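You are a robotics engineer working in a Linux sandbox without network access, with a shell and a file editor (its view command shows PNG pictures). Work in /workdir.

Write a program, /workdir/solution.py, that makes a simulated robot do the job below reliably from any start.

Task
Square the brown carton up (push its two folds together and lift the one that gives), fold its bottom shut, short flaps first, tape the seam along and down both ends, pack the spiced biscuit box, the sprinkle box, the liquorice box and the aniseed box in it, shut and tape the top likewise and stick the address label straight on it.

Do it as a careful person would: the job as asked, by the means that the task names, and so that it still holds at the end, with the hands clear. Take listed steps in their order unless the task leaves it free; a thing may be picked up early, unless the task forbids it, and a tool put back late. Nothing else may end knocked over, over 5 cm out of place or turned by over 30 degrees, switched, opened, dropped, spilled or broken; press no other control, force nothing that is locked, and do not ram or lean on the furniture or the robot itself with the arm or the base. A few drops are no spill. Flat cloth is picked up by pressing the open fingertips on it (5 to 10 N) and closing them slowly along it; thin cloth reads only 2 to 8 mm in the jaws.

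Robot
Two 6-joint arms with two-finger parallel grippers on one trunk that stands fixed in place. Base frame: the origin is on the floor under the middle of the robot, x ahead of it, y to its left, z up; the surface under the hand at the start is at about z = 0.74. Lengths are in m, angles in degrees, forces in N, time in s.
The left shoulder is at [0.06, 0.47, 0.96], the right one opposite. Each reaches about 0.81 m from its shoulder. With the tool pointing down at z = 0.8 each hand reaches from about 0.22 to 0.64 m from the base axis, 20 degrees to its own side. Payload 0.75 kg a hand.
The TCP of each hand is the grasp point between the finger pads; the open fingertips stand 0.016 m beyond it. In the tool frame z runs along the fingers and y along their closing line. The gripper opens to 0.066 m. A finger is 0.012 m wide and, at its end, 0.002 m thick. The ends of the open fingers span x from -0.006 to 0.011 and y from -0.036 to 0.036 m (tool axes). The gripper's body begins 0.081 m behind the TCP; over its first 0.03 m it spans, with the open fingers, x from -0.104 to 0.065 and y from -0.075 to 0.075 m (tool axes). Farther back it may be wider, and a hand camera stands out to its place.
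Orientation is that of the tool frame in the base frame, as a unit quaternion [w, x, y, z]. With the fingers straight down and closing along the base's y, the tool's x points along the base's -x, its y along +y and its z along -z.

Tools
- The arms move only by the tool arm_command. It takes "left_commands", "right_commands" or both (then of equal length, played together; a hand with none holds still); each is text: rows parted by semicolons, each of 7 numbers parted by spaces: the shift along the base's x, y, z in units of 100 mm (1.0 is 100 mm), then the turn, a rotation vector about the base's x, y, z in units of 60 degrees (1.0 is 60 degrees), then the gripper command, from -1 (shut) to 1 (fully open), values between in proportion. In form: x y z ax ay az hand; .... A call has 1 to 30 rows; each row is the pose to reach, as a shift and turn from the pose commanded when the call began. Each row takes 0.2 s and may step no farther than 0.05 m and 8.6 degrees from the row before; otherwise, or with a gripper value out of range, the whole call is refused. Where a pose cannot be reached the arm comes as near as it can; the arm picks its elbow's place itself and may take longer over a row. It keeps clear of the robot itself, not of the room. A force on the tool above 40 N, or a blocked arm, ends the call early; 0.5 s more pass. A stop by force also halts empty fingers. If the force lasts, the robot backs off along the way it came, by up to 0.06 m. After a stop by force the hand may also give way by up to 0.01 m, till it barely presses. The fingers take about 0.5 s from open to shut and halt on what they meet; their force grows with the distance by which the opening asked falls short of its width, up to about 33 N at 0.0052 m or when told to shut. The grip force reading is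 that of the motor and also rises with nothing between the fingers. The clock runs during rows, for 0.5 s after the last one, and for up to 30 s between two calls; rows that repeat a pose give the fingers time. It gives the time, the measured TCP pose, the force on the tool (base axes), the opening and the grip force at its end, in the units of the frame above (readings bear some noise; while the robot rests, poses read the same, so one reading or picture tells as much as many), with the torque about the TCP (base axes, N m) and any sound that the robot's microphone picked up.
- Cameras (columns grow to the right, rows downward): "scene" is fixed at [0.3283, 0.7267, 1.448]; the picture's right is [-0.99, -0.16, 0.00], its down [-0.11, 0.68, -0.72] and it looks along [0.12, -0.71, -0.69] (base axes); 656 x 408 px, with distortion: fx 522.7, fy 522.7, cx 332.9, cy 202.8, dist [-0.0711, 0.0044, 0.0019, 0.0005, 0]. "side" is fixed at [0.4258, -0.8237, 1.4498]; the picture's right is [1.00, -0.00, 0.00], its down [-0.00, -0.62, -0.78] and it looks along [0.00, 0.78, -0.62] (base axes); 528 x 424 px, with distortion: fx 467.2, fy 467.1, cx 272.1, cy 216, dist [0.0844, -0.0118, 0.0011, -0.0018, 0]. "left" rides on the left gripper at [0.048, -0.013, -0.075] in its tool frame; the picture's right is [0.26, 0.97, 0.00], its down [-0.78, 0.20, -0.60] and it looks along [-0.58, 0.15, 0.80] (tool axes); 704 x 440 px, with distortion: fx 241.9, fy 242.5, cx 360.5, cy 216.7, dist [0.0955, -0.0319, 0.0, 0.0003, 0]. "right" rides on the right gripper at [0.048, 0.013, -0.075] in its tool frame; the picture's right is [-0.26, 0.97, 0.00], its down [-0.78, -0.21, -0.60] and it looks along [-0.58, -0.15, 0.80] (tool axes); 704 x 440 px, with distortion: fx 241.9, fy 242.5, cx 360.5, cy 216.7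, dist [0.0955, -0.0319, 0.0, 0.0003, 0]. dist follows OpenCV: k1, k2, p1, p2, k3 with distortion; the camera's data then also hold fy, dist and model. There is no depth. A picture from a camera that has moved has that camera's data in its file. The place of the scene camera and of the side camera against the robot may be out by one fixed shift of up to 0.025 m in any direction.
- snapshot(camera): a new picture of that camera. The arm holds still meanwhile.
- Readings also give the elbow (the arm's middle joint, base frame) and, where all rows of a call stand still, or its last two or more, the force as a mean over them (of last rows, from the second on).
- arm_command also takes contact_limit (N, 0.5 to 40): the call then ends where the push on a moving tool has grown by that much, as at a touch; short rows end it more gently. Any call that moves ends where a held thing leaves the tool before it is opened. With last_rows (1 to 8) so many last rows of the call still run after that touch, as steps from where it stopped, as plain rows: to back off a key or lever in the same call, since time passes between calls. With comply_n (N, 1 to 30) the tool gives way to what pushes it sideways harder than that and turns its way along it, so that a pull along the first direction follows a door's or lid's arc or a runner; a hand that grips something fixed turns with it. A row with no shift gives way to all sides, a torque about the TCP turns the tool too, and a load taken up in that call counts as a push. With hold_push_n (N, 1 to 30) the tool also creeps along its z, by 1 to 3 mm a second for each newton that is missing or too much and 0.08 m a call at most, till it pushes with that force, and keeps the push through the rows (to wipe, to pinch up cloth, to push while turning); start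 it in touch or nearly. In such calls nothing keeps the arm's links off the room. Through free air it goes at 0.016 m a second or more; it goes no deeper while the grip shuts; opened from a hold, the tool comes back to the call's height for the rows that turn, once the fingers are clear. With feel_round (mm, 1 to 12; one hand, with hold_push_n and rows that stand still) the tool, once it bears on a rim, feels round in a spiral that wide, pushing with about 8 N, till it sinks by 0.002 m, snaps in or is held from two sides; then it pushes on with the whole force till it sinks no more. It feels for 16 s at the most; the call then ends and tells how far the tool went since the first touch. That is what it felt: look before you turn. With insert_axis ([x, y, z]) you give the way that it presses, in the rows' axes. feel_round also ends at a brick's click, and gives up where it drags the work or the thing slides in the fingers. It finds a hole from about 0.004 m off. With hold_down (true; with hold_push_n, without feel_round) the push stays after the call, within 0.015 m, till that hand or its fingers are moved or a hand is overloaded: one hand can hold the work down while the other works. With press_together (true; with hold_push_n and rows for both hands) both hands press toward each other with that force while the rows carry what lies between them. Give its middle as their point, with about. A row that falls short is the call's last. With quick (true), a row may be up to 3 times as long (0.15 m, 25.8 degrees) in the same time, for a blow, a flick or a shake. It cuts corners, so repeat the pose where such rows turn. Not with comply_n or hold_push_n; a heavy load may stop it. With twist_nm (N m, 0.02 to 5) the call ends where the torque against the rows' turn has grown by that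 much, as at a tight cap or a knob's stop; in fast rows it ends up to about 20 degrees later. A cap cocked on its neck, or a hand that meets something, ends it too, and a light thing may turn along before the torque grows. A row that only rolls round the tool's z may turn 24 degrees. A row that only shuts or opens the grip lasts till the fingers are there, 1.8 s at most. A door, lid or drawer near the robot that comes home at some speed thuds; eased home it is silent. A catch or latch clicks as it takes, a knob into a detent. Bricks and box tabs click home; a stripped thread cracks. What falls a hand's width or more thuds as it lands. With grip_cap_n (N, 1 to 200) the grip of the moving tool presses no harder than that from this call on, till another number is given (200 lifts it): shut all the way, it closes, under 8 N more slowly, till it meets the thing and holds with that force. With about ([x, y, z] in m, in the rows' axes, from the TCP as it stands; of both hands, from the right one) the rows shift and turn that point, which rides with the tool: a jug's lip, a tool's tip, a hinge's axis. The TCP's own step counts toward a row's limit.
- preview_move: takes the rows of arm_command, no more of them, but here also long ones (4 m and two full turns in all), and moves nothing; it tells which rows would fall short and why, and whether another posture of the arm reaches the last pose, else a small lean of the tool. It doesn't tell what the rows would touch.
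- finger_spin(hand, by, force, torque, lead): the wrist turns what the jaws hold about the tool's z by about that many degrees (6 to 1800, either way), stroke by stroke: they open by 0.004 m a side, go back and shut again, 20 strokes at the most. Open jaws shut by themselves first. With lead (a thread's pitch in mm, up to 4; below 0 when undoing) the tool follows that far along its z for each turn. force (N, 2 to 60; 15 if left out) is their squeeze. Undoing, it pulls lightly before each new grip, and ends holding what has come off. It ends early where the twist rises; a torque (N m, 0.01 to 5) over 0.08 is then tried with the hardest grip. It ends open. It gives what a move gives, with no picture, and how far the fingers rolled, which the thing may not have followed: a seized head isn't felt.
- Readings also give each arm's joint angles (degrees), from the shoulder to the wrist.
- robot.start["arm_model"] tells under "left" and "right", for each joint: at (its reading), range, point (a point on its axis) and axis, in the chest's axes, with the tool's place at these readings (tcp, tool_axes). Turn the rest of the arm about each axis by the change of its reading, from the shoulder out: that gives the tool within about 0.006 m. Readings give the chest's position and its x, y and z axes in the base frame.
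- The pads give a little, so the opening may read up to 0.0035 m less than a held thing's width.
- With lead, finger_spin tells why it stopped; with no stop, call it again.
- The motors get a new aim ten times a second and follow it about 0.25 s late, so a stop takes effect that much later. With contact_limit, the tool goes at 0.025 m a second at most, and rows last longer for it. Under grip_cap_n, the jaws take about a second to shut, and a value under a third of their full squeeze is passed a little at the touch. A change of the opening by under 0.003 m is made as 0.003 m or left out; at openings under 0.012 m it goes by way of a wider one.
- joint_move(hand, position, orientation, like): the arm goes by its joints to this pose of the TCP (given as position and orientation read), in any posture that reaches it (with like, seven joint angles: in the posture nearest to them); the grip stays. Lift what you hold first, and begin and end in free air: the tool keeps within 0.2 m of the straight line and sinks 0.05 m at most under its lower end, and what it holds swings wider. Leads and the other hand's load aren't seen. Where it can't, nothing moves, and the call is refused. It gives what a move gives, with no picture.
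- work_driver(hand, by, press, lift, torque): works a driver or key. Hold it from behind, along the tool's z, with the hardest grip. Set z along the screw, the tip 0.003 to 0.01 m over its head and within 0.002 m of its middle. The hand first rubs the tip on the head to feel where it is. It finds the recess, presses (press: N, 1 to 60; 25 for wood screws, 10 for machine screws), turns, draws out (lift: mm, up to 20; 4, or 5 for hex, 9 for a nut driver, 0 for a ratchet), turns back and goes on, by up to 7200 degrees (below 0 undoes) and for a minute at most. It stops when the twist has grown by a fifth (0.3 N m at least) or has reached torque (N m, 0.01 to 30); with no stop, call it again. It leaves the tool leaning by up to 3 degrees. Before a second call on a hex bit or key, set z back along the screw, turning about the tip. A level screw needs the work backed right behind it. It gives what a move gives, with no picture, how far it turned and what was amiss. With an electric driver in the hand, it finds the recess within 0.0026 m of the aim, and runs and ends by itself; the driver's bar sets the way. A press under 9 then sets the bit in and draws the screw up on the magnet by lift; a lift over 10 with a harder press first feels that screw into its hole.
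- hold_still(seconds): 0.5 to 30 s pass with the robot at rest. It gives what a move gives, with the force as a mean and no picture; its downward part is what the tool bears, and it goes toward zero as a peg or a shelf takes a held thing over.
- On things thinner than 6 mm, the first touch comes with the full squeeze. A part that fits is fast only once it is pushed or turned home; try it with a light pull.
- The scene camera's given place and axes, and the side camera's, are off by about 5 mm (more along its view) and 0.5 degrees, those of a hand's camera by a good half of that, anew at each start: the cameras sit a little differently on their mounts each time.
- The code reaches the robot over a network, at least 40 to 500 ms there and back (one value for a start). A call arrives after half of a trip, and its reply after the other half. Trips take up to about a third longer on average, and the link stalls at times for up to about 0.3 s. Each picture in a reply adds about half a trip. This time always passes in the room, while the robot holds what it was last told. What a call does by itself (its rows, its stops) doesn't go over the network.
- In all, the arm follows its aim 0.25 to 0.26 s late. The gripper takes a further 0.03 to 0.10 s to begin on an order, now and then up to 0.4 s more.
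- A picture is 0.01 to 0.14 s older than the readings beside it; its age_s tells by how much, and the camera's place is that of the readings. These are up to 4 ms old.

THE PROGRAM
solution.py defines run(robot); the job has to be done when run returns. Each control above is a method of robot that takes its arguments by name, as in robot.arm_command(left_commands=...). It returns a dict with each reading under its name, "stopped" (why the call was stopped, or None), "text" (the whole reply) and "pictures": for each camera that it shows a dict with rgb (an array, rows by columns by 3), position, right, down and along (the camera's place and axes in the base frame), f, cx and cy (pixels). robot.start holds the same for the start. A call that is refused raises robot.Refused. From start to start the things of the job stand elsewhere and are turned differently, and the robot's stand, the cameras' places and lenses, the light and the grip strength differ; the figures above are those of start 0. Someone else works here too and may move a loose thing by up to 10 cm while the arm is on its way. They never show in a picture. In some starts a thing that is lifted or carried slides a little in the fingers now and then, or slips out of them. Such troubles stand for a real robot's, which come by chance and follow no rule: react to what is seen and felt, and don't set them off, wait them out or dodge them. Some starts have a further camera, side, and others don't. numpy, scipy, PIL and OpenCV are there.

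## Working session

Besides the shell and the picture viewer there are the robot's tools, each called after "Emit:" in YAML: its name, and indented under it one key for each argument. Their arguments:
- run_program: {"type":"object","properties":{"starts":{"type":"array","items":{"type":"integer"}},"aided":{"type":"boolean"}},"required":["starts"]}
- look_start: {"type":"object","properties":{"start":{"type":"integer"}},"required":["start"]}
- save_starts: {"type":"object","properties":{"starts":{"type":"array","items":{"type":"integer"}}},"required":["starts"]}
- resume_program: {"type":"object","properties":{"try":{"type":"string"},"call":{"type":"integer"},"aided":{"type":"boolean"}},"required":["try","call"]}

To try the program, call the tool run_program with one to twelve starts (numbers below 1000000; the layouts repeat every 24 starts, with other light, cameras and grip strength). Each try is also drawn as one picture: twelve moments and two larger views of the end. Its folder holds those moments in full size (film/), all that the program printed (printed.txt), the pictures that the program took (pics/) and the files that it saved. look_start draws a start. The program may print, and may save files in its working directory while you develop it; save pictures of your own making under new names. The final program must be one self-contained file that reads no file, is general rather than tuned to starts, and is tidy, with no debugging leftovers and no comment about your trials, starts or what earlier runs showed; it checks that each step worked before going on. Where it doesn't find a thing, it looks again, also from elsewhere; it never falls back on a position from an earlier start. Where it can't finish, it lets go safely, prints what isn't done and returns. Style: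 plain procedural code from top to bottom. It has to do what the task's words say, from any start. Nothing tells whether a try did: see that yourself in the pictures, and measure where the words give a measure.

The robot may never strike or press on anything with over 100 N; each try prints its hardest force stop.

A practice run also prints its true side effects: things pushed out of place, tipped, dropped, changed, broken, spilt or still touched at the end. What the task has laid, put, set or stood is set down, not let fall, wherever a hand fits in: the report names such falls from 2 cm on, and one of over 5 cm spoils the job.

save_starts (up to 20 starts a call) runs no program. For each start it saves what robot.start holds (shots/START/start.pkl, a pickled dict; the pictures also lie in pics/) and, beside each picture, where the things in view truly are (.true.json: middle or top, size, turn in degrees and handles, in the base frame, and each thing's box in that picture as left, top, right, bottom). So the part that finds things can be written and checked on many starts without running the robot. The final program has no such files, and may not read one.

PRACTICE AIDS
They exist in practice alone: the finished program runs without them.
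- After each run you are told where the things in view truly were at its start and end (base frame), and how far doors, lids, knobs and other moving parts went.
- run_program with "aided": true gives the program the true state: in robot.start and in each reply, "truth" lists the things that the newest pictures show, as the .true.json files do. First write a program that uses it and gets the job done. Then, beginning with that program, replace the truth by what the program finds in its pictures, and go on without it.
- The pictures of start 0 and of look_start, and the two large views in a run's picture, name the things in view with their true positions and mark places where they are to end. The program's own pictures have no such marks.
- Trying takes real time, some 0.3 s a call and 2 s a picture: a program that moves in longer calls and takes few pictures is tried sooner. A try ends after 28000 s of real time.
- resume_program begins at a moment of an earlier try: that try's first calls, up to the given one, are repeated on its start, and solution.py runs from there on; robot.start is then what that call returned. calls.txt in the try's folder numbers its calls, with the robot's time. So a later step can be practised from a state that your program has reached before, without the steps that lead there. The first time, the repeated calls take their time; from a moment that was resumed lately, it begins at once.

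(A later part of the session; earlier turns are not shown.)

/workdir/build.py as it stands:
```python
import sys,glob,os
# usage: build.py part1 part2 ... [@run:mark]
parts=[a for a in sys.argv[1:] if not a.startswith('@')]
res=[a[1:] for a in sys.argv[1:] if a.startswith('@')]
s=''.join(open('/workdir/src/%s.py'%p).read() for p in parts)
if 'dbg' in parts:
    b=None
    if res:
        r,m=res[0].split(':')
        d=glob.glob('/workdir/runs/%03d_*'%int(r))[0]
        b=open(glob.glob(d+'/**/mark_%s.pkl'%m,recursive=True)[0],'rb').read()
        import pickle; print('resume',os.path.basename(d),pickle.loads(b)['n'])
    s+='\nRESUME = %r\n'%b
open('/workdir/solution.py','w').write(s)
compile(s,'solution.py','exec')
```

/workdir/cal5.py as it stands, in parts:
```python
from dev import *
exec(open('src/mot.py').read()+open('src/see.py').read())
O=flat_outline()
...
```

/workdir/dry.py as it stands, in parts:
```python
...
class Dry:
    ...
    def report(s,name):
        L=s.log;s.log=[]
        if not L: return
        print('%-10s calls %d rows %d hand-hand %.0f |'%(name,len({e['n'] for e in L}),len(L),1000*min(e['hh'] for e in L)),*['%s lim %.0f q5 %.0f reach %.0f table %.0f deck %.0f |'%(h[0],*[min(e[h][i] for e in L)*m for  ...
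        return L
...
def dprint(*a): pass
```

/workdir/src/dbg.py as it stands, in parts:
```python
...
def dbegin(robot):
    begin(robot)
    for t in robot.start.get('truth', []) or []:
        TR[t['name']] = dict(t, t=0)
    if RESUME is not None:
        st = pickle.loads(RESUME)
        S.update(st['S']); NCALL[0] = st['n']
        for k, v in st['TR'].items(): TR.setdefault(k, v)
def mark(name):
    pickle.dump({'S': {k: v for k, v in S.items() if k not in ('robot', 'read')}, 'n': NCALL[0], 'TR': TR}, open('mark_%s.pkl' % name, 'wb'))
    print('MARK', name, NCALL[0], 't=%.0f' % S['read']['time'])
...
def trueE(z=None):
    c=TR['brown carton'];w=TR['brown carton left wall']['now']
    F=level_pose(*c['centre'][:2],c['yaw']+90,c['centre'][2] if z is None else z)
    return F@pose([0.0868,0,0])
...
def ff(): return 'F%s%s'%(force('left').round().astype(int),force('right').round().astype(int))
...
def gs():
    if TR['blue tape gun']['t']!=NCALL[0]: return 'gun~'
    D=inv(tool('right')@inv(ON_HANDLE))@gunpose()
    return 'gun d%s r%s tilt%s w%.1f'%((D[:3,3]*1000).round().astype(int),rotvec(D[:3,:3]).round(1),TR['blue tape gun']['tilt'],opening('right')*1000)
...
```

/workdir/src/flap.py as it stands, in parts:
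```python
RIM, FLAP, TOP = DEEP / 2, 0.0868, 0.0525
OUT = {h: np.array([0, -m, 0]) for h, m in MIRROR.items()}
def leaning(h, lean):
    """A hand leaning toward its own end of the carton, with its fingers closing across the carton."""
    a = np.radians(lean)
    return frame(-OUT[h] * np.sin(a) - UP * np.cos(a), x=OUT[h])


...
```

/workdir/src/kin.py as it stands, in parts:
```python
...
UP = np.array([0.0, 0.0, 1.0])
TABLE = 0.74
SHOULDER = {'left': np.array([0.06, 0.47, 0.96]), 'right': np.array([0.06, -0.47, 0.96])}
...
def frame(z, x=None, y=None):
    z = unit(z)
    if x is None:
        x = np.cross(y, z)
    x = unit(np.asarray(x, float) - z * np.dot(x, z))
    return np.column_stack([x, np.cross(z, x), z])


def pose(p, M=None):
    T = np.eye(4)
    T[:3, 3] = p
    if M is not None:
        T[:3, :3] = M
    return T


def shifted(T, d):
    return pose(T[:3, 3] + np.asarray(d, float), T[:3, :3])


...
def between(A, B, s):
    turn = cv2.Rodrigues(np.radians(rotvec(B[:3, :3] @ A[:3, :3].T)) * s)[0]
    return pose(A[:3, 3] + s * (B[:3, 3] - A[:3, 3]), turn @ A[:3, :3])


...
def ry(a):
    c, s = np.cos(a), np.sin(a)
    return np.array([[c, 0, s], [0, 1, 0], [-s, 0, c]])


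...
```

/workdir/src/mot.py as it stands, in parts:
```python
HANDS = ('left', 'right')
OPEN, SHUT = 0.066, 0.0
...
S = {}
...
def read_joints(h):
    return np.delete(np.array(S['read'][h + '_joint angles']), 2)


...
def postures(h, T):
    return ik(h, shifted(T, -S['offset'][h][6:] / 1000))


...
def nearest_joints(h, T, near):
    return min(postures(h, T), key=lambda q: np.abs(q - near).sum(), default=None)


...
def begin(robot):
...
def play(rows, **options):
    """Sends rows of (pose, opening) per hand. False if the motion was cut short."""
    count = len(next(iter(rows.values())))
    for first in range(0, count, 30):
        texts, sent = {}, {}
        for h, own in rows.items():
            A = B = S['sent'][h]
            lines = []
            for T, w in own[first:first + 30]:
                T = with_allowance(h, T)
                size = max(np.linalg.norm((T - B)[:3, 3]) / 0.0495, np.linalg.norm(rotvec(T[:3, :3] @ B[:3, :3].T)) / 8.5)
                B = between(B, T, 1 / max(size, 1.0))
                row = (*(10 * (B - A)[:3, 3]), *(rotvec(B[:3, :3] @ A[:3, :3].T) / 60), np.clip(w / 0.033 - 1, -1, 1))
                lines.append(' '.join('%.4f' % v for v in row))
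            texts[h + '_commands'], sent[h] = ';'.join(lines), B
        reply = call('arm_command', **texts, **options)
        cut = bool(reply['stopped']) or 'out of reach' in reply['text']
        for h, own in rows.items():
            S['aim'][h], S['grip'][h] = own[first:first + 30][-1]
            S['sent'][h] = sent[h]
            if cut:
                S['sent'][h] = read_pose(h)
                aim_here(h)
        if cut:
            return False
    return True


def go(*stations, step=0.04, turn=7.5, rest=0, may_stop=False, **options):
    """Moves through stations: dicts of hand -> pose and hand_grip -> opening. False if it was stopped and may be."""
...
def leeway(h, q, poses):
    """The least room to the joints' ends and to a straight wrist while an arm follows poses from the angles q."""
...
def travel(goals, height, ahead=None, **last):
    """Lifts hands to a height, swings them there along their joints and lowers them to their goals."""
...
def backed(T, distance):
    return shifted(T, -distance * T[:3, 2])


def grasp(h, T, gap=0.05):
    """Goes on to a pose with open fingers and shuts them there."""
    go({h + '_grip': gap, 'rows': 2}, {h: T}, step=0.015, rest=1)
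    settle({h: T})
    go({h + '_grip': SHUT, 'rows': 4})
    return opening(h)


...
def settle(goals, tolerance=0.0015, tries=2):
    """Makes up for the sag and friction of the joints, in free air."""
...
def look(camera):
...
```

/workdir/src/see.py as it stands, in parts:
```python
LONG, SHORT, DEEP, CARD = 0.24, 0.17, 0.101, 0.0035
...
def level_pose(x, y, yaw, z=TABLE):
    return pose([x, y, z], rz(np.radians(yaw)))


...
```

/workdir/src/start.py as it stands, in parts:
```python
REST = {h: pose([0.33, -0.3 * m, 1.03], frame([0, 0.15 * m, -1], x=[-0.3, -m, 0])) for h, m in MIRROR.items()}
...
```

Emit:
resume_program:
  try: "059_start18"
  call: 71
  aided: true

```text
start 18: the program ran to its end; ended at 214 s after 24 calls; force stops 0; side effects: none; picture: runs/061_start18/film.png
truly, at the start (base frame, m): brown carton middle [0.45, 0.035, 0.742], turned -90.0 degrees; spiced biscuit box middle [0.371, 0.256, 0.76], turned 163.0 degrees; brown carton inside top [0.405, 0.035, 0.828], turned -90.0 degrees; sprinkle box middle [0.468, 0.392, 0.76], turned 17.0 degrees; liquorice box middle [0.609, 0.355, 0.755], turned 0.0 degrees; aniseed box middle [0.637, 0.107, 0.756], turned -41.0 degrees; address label middle [0.665, -0.32, 0.815], turned -90.0 degrees; brown carton front bottom flap middle [0.356, 0.035, 0.742], turned to 0.0 degrees (shut 90.0, open 0.0); brown carton back bottom flap middle [0.356, -0.135, 0.752], turned to 0.0 degrees (shut 90.0, open 0.0); brown carton left bottom flap middle [0.36, 0.07, 0.749], turned to 0.0 degrees (shut 90.0, open 0.0); brown carton right bottom flap middle [0.36, -0.17, 0.745], turned to -0.0 degrees (shut 90.0, open 0.0); brown carton back wall middle [0.45, -0.135, 0.752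], turned to 178.0 degrees (shut 90.0, open 0.0); brown carton left wall middle [0.45, 0.07, 0.749], turned to 2.0 degrees (shut 90.0, open 0.0); brown carton right wall middle [0.45, -0.17, 0.745], turned to 2.0 degrees (shut 90.0, open 0.0); brown carton left top flap middle [0.54, 0.07, 0.749], turned to 0.0 degrees (shut 90.0, open 0.0); brown carton front top flap middle [0.544, 0.035, 0.742], turned to 0.0 degrees (shut 90.0, open 0.0)
truly, at the end (base frame, m): brown carton middle [0.275, -0.116, 0.876], turned -63.0 degrees; spiced biscuit box middle [0.371, 0.256, 0.76], turned 163.0 degrees; sprinkle box middle [0.468, 0.392, 0.76], turned 17.0 degrees; liquorice box middle [0.609, 0.355, 0.755], turned 0.0 degrees; aniseed box middle [0.639, 0.107, 0.756], turned -42.0 degrees; address label middle [0.665, -0.32, 0.815], turned -90.0 degrees; brown carton right bottom flap middle [0.389, -0.147, 0.925], turned to 88.0 degrees (shut 90.0, open 0.0); brown carton right wall middle [0.409, -0.186, 0.876], turned to 88.9 degrees (shut 90.0, open 0.0); brown carton front bottom flap middle [0.302, -0.102, 0.958], turned to 44.4 degrees (shut 90.0, open 0.0); brown carton back bottom flap middle [0.402, -0.054, 0.956], turned to 48.2 degrees (shut 90.0, open 0.0); brown carton right top flap middle [0.408, -0.186, 0.787], turned to 0.0 degrees (shut 90.0, open 0.0); brown carton left bottom flap middle [0.316, -0.008, 0.925], turned to 87.8 degrees (shut 90.0, open 0.0); brown carton front top flap middle [0.276, -0.115, 0.783], turned to 1.2 degrees (shut 90.0, open 0.0); brown carton left wall middle [0.297, 0.031, 0.876], turned to 88.9 degrees (shut 90.0, open 0.0); blue tape gun middle [0.459, -0.393, 0.769], turned -10.0 degrees; brown carton back wall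 middle [0.431, -0.039, 0.876], turned to 91.1 degrees (shut 90.0, open 0.0)
truly, parts that move: brown carton front bottom flap turns from 90 (shut) to 0 (open) degrees: 0 at the start, -1.2 to 89.1 on the way, 44.4 at the end; brown carton back bottom flap turns from 90 (shut) to 0 (open) degrees: 0 at the start, -3.2 to 83 on the way, 48.2 at the end; brown carton left bottom flap turns from 90 (shut) to 0 (open) degrees: 0 at the start, -0.7 to 93.1 on the way, 87.8 at the end; brown carton right bottom flap turns from 90 (shut) to 0 (open) degrees: -0 at the start, -0 to 143.3 on the way, 88 at the end; brown carton back wall turns from 90 (shut) to 0 (open) degrees: 178 at the start, 87.7 to 178 on the way, 91.1 at the end; brown carton left wall turns from 90 (shut) to 0 (open) degrees: 2 at the start, 2 to 92.3 on the way, 88.9 at the end; brown carton right wall turns from 90 (shut) to 0 (open) degrees: 2 at the start, 2 to 92.3 on the way, 88.9 at the end; brown carton left top flap turns from 90 (shut) to 0 (open) degrees: 0 at the start, 0 to 0 on the way, -0 at the end
sq C[0.28, -0.104, 0.877] y-69 t90 w87 L-0.5 R1.5 F0.2 B-1.0 F[-3  4 -1][6 2 0]
first C[0.28, -0.104, 0.876] y-69 t90 w92 L-0.5 R33 F0.1 B-1.0 F[-2  4  1][-1  1 -3]
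R90 C[0.282, -0.104, 0.876] y-68 t90 w92 L-0.5 R76 F-0.3 B-1.0 F[-2  5  0][-4 -7  4]
Rmax C[0.279, -0.106, 0.876] y-71 t90 w86 L-0.5 R143 F-0.0 B-1.0 F[1 0 0][-1  6  4]
Rrest C[0.28, -0.105, 0.876] y-70 t90 w88 L-0.7 R78 F-0.0 B-1.0 F[ 2 -5  0][4 4 0]
[ 0.3616 -0.0753  0.8765]
MARK over 81 t=170
L C[0.286, -0.104, 0.876] y-73 t90 w87 L76 R78 F-1.2 B-3.2 F[ 1 -2 13][ 0 -2  4]
near C[0.296, -0.102, 0.876] y-66 t90 w88 L93 R80 F27 B-3.2 F[2 4 8][-6 -6 15]
far C[0.278, -0.113, 0.877] y-65 t90 w89 L89 R89 F48 B78 F[ 3 -1  7][-1 -2  2]
both C[0.276, -0.112, 0.876] y-64 t90 w88 L90 R90 F89 B83 F[ 3 -1  6][0 1 6]
rest C[0.275, -0.116, 0.876] y-63 t90 w89 L88 R88 F44 B48 F[-2  2 -2][ 4  4 -1]
end C[0.275, -0.116, 0.876] y-63 t90 w89 L88 R88 F44 B48 F[ 2 -3  0][2 1 2]
MARK creased 95 t=214
```

```bash
cd /workdir && cat > src/tape.py <<'EOF'


ROLLER, ROLLER_RADIUS = np.array([0.143, -0.049, 0.0]), 0.012
ON_HANDLE = pose([-0.05, -0.016, -0.005], frame([-0.1, 0, -1], x=[-1, 0, 0]))
END = LONG / 2 + CARD


def gun_at(E, along, height, angle):
    """The gun across the seam of the carton E, with its roller's axis there and its handle raised by an angle."""
    a = np.radians(angle)
    M = frame([-1, 0, 0], x=[0, -np.cos(a), -np.sin(a)])
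    return E @ pose([0, along, TOP + height] - M @ ROLLER, M)


def on_both_flaps(E, along, height):
    M = leaning('left', 40)
    return E @ pose([0, along, TOP + height] - M @ [0.008, 0, 0.016], M)
EOF
cat > src/e3.py <<'EOF'
def part1(E,G):
    H=G@ON_HANDLE
    travel({'right':backed(H,0.06)},0.95,right_grip=0.05)
    print(grasp('right',H));look('right');gp()
    go({'right':shifted(H,0.03*UP)},step=0.01,rest=2);gp()
    e=END+ROLLER_RADIUS
    P=[(-e-0.03,-0.045,100),(-e,-0.045,100),(-e,0.012,100),(-0.06,0.012,85),(0.05,0.012,70),(e,0.012,50),(e,-0.05,42),(e,-0.05,65)]
    way=[gun_at(E,*p)@ON_HANDLE for p in P]
    travel({'left':on_both_flaps(E,0.02,0.08)},1.03,left_grip=OPEN)
    settle({'left':on_both_flaps(E,0.02,0.08)})
    go({'left':on_both_flaps(E,0.02,-0.006)},step=0.012,rest=2);dprint('press')
    travel({'right':gun_at(E,-e-0.04,0.03,100)@ON_HANDLE},1.1,{'right':way});gp();look('right');look('side')
    return way
def gp():
    if TR: print(gs(),ff())
def run(robot):
    dbegin(robot)
    E=trueE(TABLE+0.1365);S['E']=E
    part1(E,level_pose(0.459,-0.393,-10,0.769));mark('gun')
EOF
cat > t.py <<'EOF'
PARTS='kin cam mot see start sq stand flap tape e3'.split()
exec(open('dry.py').read())
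TR={};look=lambda c:0
for x,y,psi in ((0.352,-0.077,27),(0.36,-0.085,20)):
  R=Dry();begin(R)
  try:
    travel(REST,1.05);R.report('rest')
    E=level_pose(x,y,psi,TABLE+0.1365)
    way=part1(E,level_pose(0.459,-0.393,-10,0.769));R.report('gun');print(S['q']['right'])
    for k,T in enumerate(way):
        if k==4: travel({'left':shifted(REST['left'],[0.05,0.15,0])},1.0)
        go({'right':T});R.report('p%d'%k)
  except RuntimeError as e: print(e);R.report('fail')
EOF
python3 t.py | cut -c1-40,85-;python3 build.py kin cam mot see dbg start sq stand flap tape e3 @61:creased
```

```text
rest       calls 1 rows 14 hand-hand 1581 | r lim 33 q5 79 reach 95 table 348 deck 161 |
0.003
gun        calls 12 rows 109 hand-hand 1110 | r lim 11 q5 1 reach 99 table 89 deck 159 |
[  22.219  -14.805  132.951   -6.755  -3
p0         calls 1 rows 2 hand-hand 156 0 | r lim 6 q5 43 reach 330 table 189 deck 156 |
DRY: right unreachable/jump call 15 row   -2.  -52. -169.] [  32.   -5.  140. -173.   52.    5.]
a move was cut short: out of reach
rest       calls 1 rows 14 hand-hand 1581 | r lim 33 q5 79 reach 95 table 348 deck 161 |
0.003
gun        calls 12 rows 107 hand-hand 1117 | r lim 7 q5 34 reach 99 table 89 deck 159 |
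[  25.494  -19.765  137.308 -168.323   3
p0         calls 1 rows 2 hand-hand 156 7 | r lim 6 q5 43 reach 351 table 189 deck 155 |
p1         calls 1 rows 1 hand-hand 126 7 | r lim 16 q5 54 reach 358 table 193 deck 148 |
p2         calls 1 rows 2 hand-hand 123 7 | r lim 18 q5 41 reach 332 table 226 deck 148 |
p3         calls 1 rows 4 hand-hand 45 | | r lim 30 q5 43 reach 277 table 253 deck 147 |
p4         calls 2 rows 26 hand-hand 45  | r lim 48 q5 52 reach 171 table 259 deck 149 |
p5         calls 1 rows 4 hand-hand 219 6 | r lim 31 q5 62 reach 58 table 252 deck 142 |
p6         calls 1 rows 3 hand-hand 219 6 | r lim 21 q5 64 reach 53 table 186 deck 76 |
p7         calls 1 rows 4 hand-hand 234 6 | r lim 26 q5 66 reach 68 table 190 deck 80 |
resume 061_start18 95
```

```bash
cd /workdir && cat > t2.py <<'EOF'
PARTS='kin cam mot see start sq stand flap tape'.split()
exec(open('dry.py').read())
import itertools
R=Dry();begin(R)
e=END+ROLLER_RADIUS
P=[(-e-0.015,0.0,92),(-e-0.015,-0.045,92),(-e,-0.045,92),(-e,0.012,92),(-0.06,0.012,85),(0.05,0.012,70),(e,0.012,50),(e,-0.05,42),(e,-0.05,70)]
def sc(x,y,psi,b):
    H=pose([-0.05,-0.016,-0.005],frame([-np.tan(np.radians(b)),0,-1],x=[-1,0,0]));o=[]
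    for z in (0.1365,0.0525):
        way=[gun_at(level_pose(x,y,psi,TABLE+z),*p)@H for p in P]
        o.append((max([leeway('right',q,way) for q in postures('right',way[0])],default=-1),min(604-1000*np.linalg.norm(T[:3,3]-0.2*T[:3,2]-SHOULDER['right']) for T in way),min(max((T[:3,3]-0.2*T[:3,2])[[0,2]]-[0.19,0.89]) for T in way)*1000))
    return np.min(o,0)
for x,y in ((0.33,-0.1),(0.36,-0.1),(0.39,-0.1),(0.36,-0.08)):
  for b in (0,8,16):
    print(x,y,b,*['%d:%s'%(psi,sc(x,y,psi,b).round().astype(int)) for psi in (5,10,15,20,25)])
EOF
python3 t2.py
```

```text
0.33 -0.1 0 5:[ -1 -12  59] 10:[ 3 10 59] 15:[10 32 59] 20:[16 55 59] 25:[ 5 78 59]
0.33 -0.1 8 5:[ 1 10 40] 10:[ 8 31 40] 15:[13 53 40] 20:[15 75 40] 25:[ 4 99 40]
0.33 -0.1 16 5:[ 5 30 22] 10:[10 50 22] 15:[14 71 22] 20:[14 93 22] 25:[  4 115  22]
0.36 -0.1 0 5:[ -1 -15  59] 10:[ 2  7 59] 15:[10 30 59] 20:[11 54 59] 25:[ 0 78 59]
0.36 -0.1 8 5:[-1  7 40] 10:[ 7 28 40] 15:[12 51 40] 20:[10 74 40] 25:[ 0 98 40]
0.36 -0.1 16 5:[ 4 25 22] 10:[ 9 46 22] 15:[14 68 22] 20:[ 9 90 22] 25:[  0 114  22]
0.39 -0.1 0 5:[ -1 -20  59] 10:[ 0  3 59] 15:[ 9 27 59] 20:[ 7 51 59] 25:[-1 77 59]
0.39 -0.1 8 5:[-1  2 40] 10:[ 5 24 40] 15:[12 47 40] 20:[ 6 71 40] 25:[-1 96 40]
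0.39 -0.1 16 5:[ 2 20 22] 10:[ 8 41 22] 15:[13 64 22] 20:[ 6 87 22] 25:[ -1 110  22]
0.36 -0.08 0 5:[ -1 -35  59] 10:[ -1 -13  59] 15:[ 3 10 59] 20:[11 34 59] 25:[ 5 59 59]
0.36 -0.08 8 5:[ -1 -13  40] 10:[-1  8 40] 15:[ 7 31 40] 20:[13 54 40] 25:[ 4 78 40]
0.36 -0.08 16 5:[-1  6 22] 10:[ 4 27 22] 15:[ 9 48 22] 20:[13 71 22] 25:[ 4 94 22]
```

```bash
cd /workdir && cat > src/turn.py <<'EOF'


END = LONG / 2 + CARD


def pinching(F, tilt, gap):
    """Both hands with open fingertips at the end walls of a carton, on the y axis of F."""
    goals, t = {}, np.radians(tilt)
    for h in HANDS:
        M = frame(-OUT[h] * np.cos(t) - UP * np.sin(t), x=-UP)
        goals[h] = F @ pose(OUT[h] * (END + gap) - M @ [np.interp(tilt, [-5, 5], [0.008, -0.003]), 0, 0.016], M)
    return goals


def carry(way, high):
    """Pinches the carton between the hands and takes it along a way of (pinch frame, tilt)."""
    (first, tilt), (last, last_tilt) = way[0], way[-1]
    stations = [pinching(F, t, -0.018) for F, t in way]
    travel(pinching(first, tilt, 0.035), high, {h: [s[h] for s in stations] for h in HANDS}, left_grip=OPEN, right_grip=OPEN)
    settle(pinching(first, tilt, 0.035), 0.003)
    go(pinching(first, tilt, 0.01), dict(stations[0], step=0.007), rest=1)
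    dprint('pinched')
    go(*stations[1:], step=0.015, turn=6, rest=2)
    dprint('carried')
    go(dict(pinching(last, last_tilt, 0.008), step=0.007), pinching(last, last_tilt, 0.04))


def shove(E, goal):
    """Slides the carton from E to a goal."""
    lift = pose([0, 0, max(TABLE + 0.08 - E[2, 3], -0.01)])
    carry([(E @ lift, 30), (goal @ lift, 30)], E[2, 3] + 0.15)


def turn_over(E, goal):
    """Lifts the carton that stands on its top flaps at E, rolls it over and sets it down on its bottom at a goal."""
    start, end = E @ pose([0, 0, -0.018]), goal @ pose([0, 0, 0.018])
    way = [(start @ pose([0, 0, 0], ry(np.pi)), -30)]
    for s in np.linspace(0, 1, 13):
        F = between(start, end, s) @ pose([0, 0, 0], ry(np.pi * (1 - s)))
        F[2, 3] = TABLE + np.interp(s, [0, 0.15, 0.45, 0.8, 1], [0.15, 0.18, 0.18, 0.14, 0.11])
        way.append((F, np.interp(s, [0, 0.3, 0.7, 1], [-20, 0, 0, 20])))
    carry(way + [(shifted(end, -0.003 * UP), 25)], E[2, 3] + 0.12)
EOF
python3 - <<'EOF'
s=open('/workdir/src/tape.py').read().replace("END = LONG / 2 + CARD\n","").replace("[-0.1, 0, -1]","[-0.14, 0, -1]")
open('/workdir/src/tape.py','w').write(s)
s=open('/workdir/src/e3.py').read()
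s=s.replace("P=[(-e-0.03,-0.045,100),(-e,-0.045,100),(-e,0.012,100)","P=[(-e-0.015,-0.045,92),(-e,-0.045,92),(-e,0.012,92)").replace("gun_at(E,-e-0.04,0.03,100)","gun_at(E,-e-0.02,0.02,92)")
s=s.replace("    E=trueE(TABLE+0.1365);S['E']=E","    shove(trueE(TABLE+0.1365),level_pose(0.35,-0.1,16,TABLE+0.1365));dprint('shoved')\n    travel(REST,1.03)\n    E=trueE(TABLE+0.1365);S['E']=E;print(E[:3,3]);mark('placed')")
open('/workdir/src/e3.py','w').write(s)
EOF
cat > t.py <<'EOF'
PARTS='kin cam mot see start sq stand flap turn tape e3'.split()
exec(open('dry.py').read())
TR={};look=lambda c:0
R=Dry();begin(R)
try:
    travel(REST,1.05);R.report('rest')
    E=level_pose(0.35,-0.1,16,TABLE+0.1365)
    shove(level_pose(0.352,-0.077,27,TABLE+0.1365),E);travel(REST,1.03);R.report('shove')
    way=part1(E,level_pose(0.459,-0.393,-10,0.769));R.report('gun');print(S['q']['right'])
    for k,T in enumerate(way):
        if k==4: travel({'left':shifted(REST['left'],[0.05,0.15,0])},1.0)
        go({'right':T})
    R.report('tape');travel(REST,1.1);R.report('rest')
    P=level_pose(0.36,0.06,0,TABLE+0.0525)
    turn_over(E,P);R.report('turn');travel(REST,1.0);R.report('rest')
    shove(P,level_pose(0.35,-0.1,16,TABLE+0.0525));R.report('shove');travel(REST,1.0);R.report('rest')
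except RuntimeError as e: print(e);R.report('fail')
EOF
python3 t.py ;python3 build.py kin cam mot see dbg start sq stand flap turn tape e3 @61:creased
```

```text
rest       calls 1 rows 14 hand-hand 158 | l lim 29 q5 79 reach 65 table 348 deck 161 | r lim 33 q5 79 reach 95 table 348 deck 161 |
DRY: left unreachable/jump call 2 row 12 [0.271 0.076 1.011] [ 61. -10. 127.  43.   3. -44.] [ 61.  -8. 130. -42.  -4.  41.]
a move was cut short: out of reach
fail       calls 1 rows 12 hand-hand 314 | l lim 47 q5 3 reach 200 table 263 deck 153 | r lim 31 q5 79 reach 116 table 267 deck 161 |
resume 061_start18 95
```

```bash
cd /workdir && python3 - <<'EOF'
s=open('src/turn.py').read().replace("(E @ lift, 30), (goal @ lift, 30)","(E @ lift, 50), (goal @ lift, 50)")
open('src/turn.py','w').write(s)
s=open('src/mot.py').read()
s=s.replace("""            S['sent'][h] = sent[h]
            if cut:""","""            S['sent'][h] = sent[h]
            q = nearest_joints(h, S['aim'][h], read_joints(h))
            S['q'][h] = S['q'][h] if q is None else q
            if cut:""")
open('src/mot.py','w').write(s)
EOF
python3 t.py ;python3 build.py kin cam mot see dbg start sq stand flap turn tape e3 @61:creased
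```

```text
rest       calls 1 rows 14 hand-hand 158 | l lim 29 q5 79 reach 65 table 348 deck 161 | r lim 33 q5 79 reach 95 table 348 deck 161 |
shove      calls 7 rows 49 hand-hand 171 | l lim 47 q5 4 reach 190 table 145 deck 45 | r lim 36 q5 58 reach 106 table 143 deck 161 |
0.003
gun        calls 12 rows 103 hand-hand 101 | l lim 39 q5 34 reach 64 table 209 deck 116 | r lim 20 q5 2 reach 94 table 88 deck 152 |
[ 39.468 -21.891 141.353  35.147 -43.853 151.614]
tape       calls 9 rows 45 hand-hand 44 | l lim 39 q5 34 reach 76 table 209 deck 116 | r lim 13 q5 48 reach 55 table 182 deck 72 |
rest       calls 2 rows 36 hand-hand 194 | l lim 29 q5 79 reach 137 table 347 deck 161 | r lim 34 q5 1 reach 101 table 215 deck 105 |
turn       calls 8 rows 93 hand-hand 207 | l lim 15 q5 20 reach 200 table 43 deck 48 | r lim 20 q5 51 reach 191 table 43 deck 133 |
rest       calls 1 rows 19 hand-hand 328 | l lim 22 q5 64 reach 197 table 84 deck 133 | r lim 27 q5 52 reach 197 table 84 deck 134 |
shove      calls 6 rows 43 hand-hand 170 | l lim 42 q5 12 reach 197 table 99 deck 58 | r lim 40 q5 32 reach 189 table 98 deck 130 |
rest       calls 1 rows 14 hand-hand 289 | l lim 47 q5 14 reach 197 table 143 deck 63 | r lim 47 q5 61 reach 175 table 143 deck 155 |
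resume 061_start18 95
```

Emit:
resume_program:
  try: "061_start18"
  call: 95
  aided: true

```text
start 18: the program ran to its end; ended at 260 s after 21 calls; force stops 0; side effects: parcel back bottom is still touched; parcel front bottom is still touched; parcel gun is still touched; picture: runs/062_start18/film.png
truly, at the start (base frame, m): brown carton middle [0.45, 0.035, 0.742], turned -90.0 degrees; spiced biscuit box middle [0.371, 0.256, 0.76], turned 163.0 degrees; brown carton inside top [0.405, 0.035, 0.828], turned -90.0 degrees; sprinkle box middle [0.468, 0.392, 0.76], turned 17.0 degrees; liquorice box middle [0.609, 0.355, 0.755], turned 0.0 degrees; aniseed box middle [0.637, 0.107, 0.756], turned -41.0 degrees; address label middle [0.665, -0.32, 0.815], turned -90.0 degrees; brown carton front bottom flap middle [0.356, 0.035, 0.742], turned to 0.0 degrees (shut 90.0, open 0.0); brown carton back bottom flap middle [0.356, -0.135, 0.752], turned to 0.0 degrees (shut 90.0, open 0.0); brown carton left bottom flap middle [0.36, 0.07, 0.749], turned to 0.0 degrees (shut 90.0, open 0.0); brown carton right bottom flap middle [0.36, -0.17, 0.745], turned to -0.0 degrees (shut 90.0, open 0.0); brown carton back wall middle [0.45, -0.135, 0.752], turned to 178.0 degrees (shut 90.0, open 0.0); brown carton left wall middle [0.45, 0.07, 0.749], turned to 2.0 degrees (shut 90.0, open 0.0); brown carton right wall middle [0.45, -0.17, 0.745], turned to 2.0 degrees (shut 90.0, open 0.0); brown carton left top flap middle [0.54, 0.07, 0.749], turned to 0.0 degrees (shut 90.0, open 0.0); brown carton front top flap middle [0.544, 0.035, 0.742], turned to 0.0 degrees (shut 90.0, open 0.0)
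truly, at the end (base frame, m): brown carton middle [0.274, -0.123, 0.876], turned -74.0 degrees; spiced biscuit box middle [0.371, 0.256, 0.76], turned 163.0 degrees; brown carton inside top [0.358, -0.099, 0.921], turned -74.0 degrees; sprinkle box middle [0.468, 0.392, 0.76], turned 17.0 degrees; liquorice box middle [0.609, 0.355, 0.755], turned 0.0 degrees; aniseed box middle [0.639, 0.107, 0.756], turned -42.0 degrees; address label middle [0.665, -0.32, 0.815], turned -90.0 degrees; brown carton back bottom flap middle [0.401, -0.087, 0.938], turned to 75.7 degrees (shut 90.0, open 0.0); brown carton front bottom flap middle [0.315, -0.111, 0.936], turned to 77.5 degrees (shut 90.0, open 0.0); brown carton left bottom flap middle [0.337, -0.024, 0.924], turned to 89.0 degrees (shut 90.0, open 0.0); blue tape gun middle [0.456, -0.29, 1.091], turned 18.0 degrees; brown carton right bottom flap middle [0.379, -0.175, 0.924], turned to 89.0 degrees (shut 90.0, open 0.0); brown carton back wall middle [0.442, -0.076, 0.876], turned to 90.1 degrees (shut 90.0, open 0.0); brown carton left wall middle [0.325, 0.018, 0.876], turned to 89.9 degrees (shut 90.0, open 0.0); brown carton right wall middle [0.391, -0.217, 0.876], turned to 89.9 degrees (shut 90.0, open 0.0); brown carton back top flap middle [0.442, -0.076, 0.783], turned to 0.1 degrees (shut 90.0, open 0.0)
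truly, parts that move: brown carton front bottom flap turns from 90 (shut) to 0 (open) degrees: 0 at the start, -1.2 to 89.1 on the way, 77.5 at the end; brown carton back bottom flap turns from 90 (shut) to 0 (open) degrees: 0 at the start, -3.2 to 83 on the way, 75.7 at the end; brown carton left bottom flap turns from 90 (shut) to 0 (open) degrees: 0 at the start, -0.7 to 93.1 on the way, 89 at the end; brown carton right bottom flap turns from 90 (shut) to 0 (open) degrees: -0 at the start, -0 to 143.3 on the way, 89 at the end; brown carton back wall turns from 90 (shut) to 0 (open) degrees: 178 at the start, 87.7 to 178 on the way, 90.1 at the end; brown carton left wall turns from 90 (shut) to 0 (open) degrees: 2 at the start, 2 to 92.3 on the way, 89.9 at the end; brown carton right wall turns from 90 (shut) to 0 (open) degrees: 2 at the start, 2 to 92.3 on the way, 89.9 at the end; brown carton left top flap turns from 90 (shut) to 0 (open) degrees: 0 at the start, 0 to 0 on the way, -0 at the end
pinched C[0.277, -0.119, 0.876] y-64 t90 w90 L87 R87 F44 B48 F[-8 16  1][11 -7 -2]
carried C[0.275, -0.126, 0.876] y-74 t90 w90 L87 R87 F44 B48 F[-8 16  2][  9 -11  -2]
shoved C[0.274, -0.123, 0.876] y-74 t90 w90 L87 R87 F44 B48~ F[ 2 -5 -1][-2  0 -1]
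[ 0.3574 -0.0991  0.8765]
MARK placed 101 t=228
0.0216
gun d[-1  1  0] r[-0.   0.1 -1.6] tilt0 w21.6 F[ 2 -1  0][-2  0  0]
gun d[-1  2 -8] r[-1.3  7.3 -0.3] tilt8 w21.6 F[ 2 -2  1][ 4  1 -6]
press C[0.274, -0.123, 0.876] y-74 t90 w90 L89 R89 F76 B75 F[ 0  0 10][ 3  2 -6]
gun d[ -7   1 -44] r[-10.2  44.3   4.5] tilt136 w21.6 F[-1  0 10][ 4  3 -4]
MARK gun 116 t=259
```

```bash
cd /workdir; ls; wc -l src/*.py *.py; cat src/kin.py src/cam.py
```

```text
build.py
cal1.py
cal2.py
cal3.py
cal4.py
cal5.py
dev.py
dry.py
fitfr.py
mont.py
pics
runs
sh.py
shots
solution.py
src
start0
stiff.py
t.py
t2.py
v
    37 src/cam.py
    75 src/dbg.py
    39 src/e1.py
    31 src/e2.py
    21 src/e3.py
     8 src/e4.py
    81 src/flap.py
   126 src/kin.py
   242 src/mot.py
   206 src/see.py
    56 src/sq.py
    24 src/stand.py
    24 src/start.py
    16 src/tape.py
    42 src/turn.py
    46 src/x0.py
    28 src/xlib.py
    15 build.py
    50 cal1.py
    39 cal2.py
    23 cal3.py
    25 cal4.py
    21 cal5.py
    56 dev.py
    51 dry.py
    31 fitfr.py
    18 mont.py
    18 sh.py
   952 solution.py
    23 stiff.py
    17 t.py
    15 t2.py
  2456 total
import numpy as np
import cv2
from scipy.ndimage import gaussian_filter1d
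from scipy.optimize import least_squares
from scipy.spatial.transform import Rotation as Rot

UP = np.array([0.0, 0.0, 1.0])
TABLE = 0.74
SHOULDER = {'left': np.array([0.06, 0.47, 0.96]), 'right': np.array([0.06, -0.47, 0.96])}
MIRROR = {'left': -1.0, 'right': 1.0}
JOINT_LO = np.array([-175.0, -104.0, 2.0, -175.0, -105.0, -175.0])
JOINT_HI = np.array([175.0, 70.0, 178.0, 175.0, 126.0, 175.0])


def unit(v):
    v = np.asarray(v, float)
    return v / np.linalg.norm(v)


def rot(axis, deg):
    return cv2.Rodrigues(unit(axis) * np.radians(deg))[0]


def rotvec(M):
    return np.degrees(Rot.from_matrix(M).as_rotvec())


def from_quat(q):
    return Rot.from_quat([q[1], q[2], q[3], q[0]]).as_matrix()


def to_quat(M):
    return np.roll(Rot.from_matrix(M).as_quat(), 1)


def frame(z, x=None, y=None):
    z = unit(z)
    if x is None:
        x = np.cross(y, z)
    x = unit(np.asarray(x, float) - z * np.dot(x, z))
    return np.column_stack([x, np.cross(z, x), z])


def pose(p, M=None):
    T = np.eye(4)
    T[:3, 3] = p
    if M is not None:
        T[:3, :3] = M
    return T


def shifted(T, d):
    return pose(T[:3, 3] + np.asarray(d, float), T[:3, :3])


def inv(T):
    return pose(-T[:3, :3].T @ T[:3, 3], T[:3, :3].T)


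def at(T, p):
    return np.asarray(p, float) @ T[:3, :3].T + T[:3, 3]


def between(A, B, s):
    turn = cv2.Rodrigues(np.radians(rotvec(B[:3, :3] @ A[:3, :3].T)) * s)[0]
    return pose(A[:3, 3] + s * (B[:3, 3] - A[:3, 3]), turn @ A[:3, :3])


def rx(a):
    c, s = np.cos(a), np.sin(a)
    return np.array([[1, 0, 0], [0, c, -s], [0, s, c]])


def ry(a):
    c, s = np.cos(a), np.sin(a)
    return np.array([[c, 0, s], [0, 1, 0], [-s, 0, c]])


def rz(a):
    c, s = np.cos(a), np.sin(a)
    return np.array([[c, -s, 0], [s, c, 0], [0, 0, 1]])


TOOL_IN_FLANGE = np.array([[0, 0, 1.0], [0, 1, 0], [-1, 0, 0]])
UPPER_ARM = np.array([0.05955, 0, 0.3])
FOREARM, HAND = 0.3, 0.2


def fk(h, q, chain=False):
    m = MIRROR[h]
    a = np.radians(q)
    R2 = rz(m * a[0]) @ ry(a[1])
    elbow = SHOULDER[h] + R2 @ UPPER_ARM
    R3 = R2 @ ry(a[2] - np.pi / 2)
    wrist = elbow + R3[:, 0] * FOREARM
    R6 = R3 @ rx(m * a[3]) @ ry(a[4]) @ rx(m * a[5])
    T = pose(wrist + R6[:, 0] * HAND, R6 @ TOOL_IN_FLANGE)
    return (T, elbow, wrist) if chain else T


def ik(h, T):
    """Joint solutions (elbow up, facing forward), the usual wrist posture first."""
    m = MIRROR[h]
    w = T[:3, 3] - T[:3, 2] * HAND - SHOULDER[h]
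    d, r, l1 = np.linalg.norm(w), np.hypot(w[0], w[1]), np.linalg.norm(UPPER_ARM)
    if not 0.1 < d < l1 + FOREARM - 0.002:
        return []
    yaw = np.arctan2(w[1], w[0])
    rise = np.arctan2(w[2], r) + np.arccos((l1 * l1 + d * d - FOREARM ** 2) / (2 * l1 * d))
    q2 = np.arctan2(UPPER_ARM[2], UPPER_ARM[0]) - rise
    pitch = -np.arctan2(w[2] - l1 * np.sin(rise), r - l1 * np.cos(rise))
    W = (rz(yaw) @ ry(pitch)).T @ T[:3, :3] @ TOOL_IN_FLANGE.T
    out = []
    for s in (1, -1):
        q5 = s * np.arccos(np.clip(W[0, 0], -1, 1))
        q4 = np.arctan2(s * W[1, 0], -s * W[2, 0])
        q6 = np.arctan2(s * W[0, 1], s * W[0, 2])
        q = np.degrees([m * yaw, q2, pitch - q2 + np.pi / 2, m * q4, q5, m * q6])
        if np.all(q > JOINT_LO) and np.all(q < JOINT_HI):
            out.append(q)
    return out


def small_pose(x):
    """A pose from a shift in mm and a rotation vector in degrees."""
    return pose(np.asarray(x[:3]) / 1000, cv2.Rodrigues(np.radians(x[3:6]))[0])


def make_view(pic):
    """A picture with its lens and its place (camera to base)."""
    K = np.array([[pic['f'], 0, pic['cx']], [0, pic.get('fy', pic['f']), pic['cy']], [0, 0, 1.0]])
    u, _, vt = np.linalg.svd(np.column_stack([pic['right'], pic['down'], pic['along']]))
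    dist = np.zeros(5) if pic.get('dist') is None else np.array(pic['dist'], float)
    return {'rgb': np.ascontiguousarray(pic['rgb']), 'K': K, 'dist': dist, 'T': pose(pic['position'], u @ vt)}


def project(view, P, T=None):
    """Pixels of base points; NaN for points behind or far beside the camera."""
    c = at(inv(view['T'] if T is None else T), P)
    z = np.where(c[..., 2] > 0.01, c[..., 2], np.nan)
    x, y = c[..., 0] / z, c[..., 1] / z
    r2 = x * x + y * y
    r2 = np.where(r2 < 3.0, r2, np.nan)
    k1, k2, p1, p2, k3 = view['dist']
    g = 1 + r2 * (k1 + r2 * (k2 + r2 * k3))
    K = view['K']
    return np.stack([K[0, 0] * (x * g + 2 * p1 * x * y + p2 * (r2 + 2 * x * x)) + K[0, 2],
                     K[1, 1] * (y * g + p1 * (r2 + 2 * y * y) + 2 * p2 * x * y) + K[1, 2]], -1)


def rays(view, uv):
    n = cv2.undistortPoints(np.asarray(uv, float).reshape(-1, 1, 2), view['K'], view['dist']).reshape(-1, 2)
    return np.column_stack([n, np.ones(len(n))]) @ view['T'][:3, :3].T


def on_level(view, uv, z):
    d, o = rays(view, uv), view['T'][:3, 3]
    return o + d * ((z - o[2]) / d[:, 2])[:, None]


def sample(img, uv):
    m = np.nan_to_num(uv, nan=-9.0).astype(np.float32)
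    return cv2.remap(img, m[..., 0], m[..., 1], cv2.INTER_LINEAR, borderValue=0)
```

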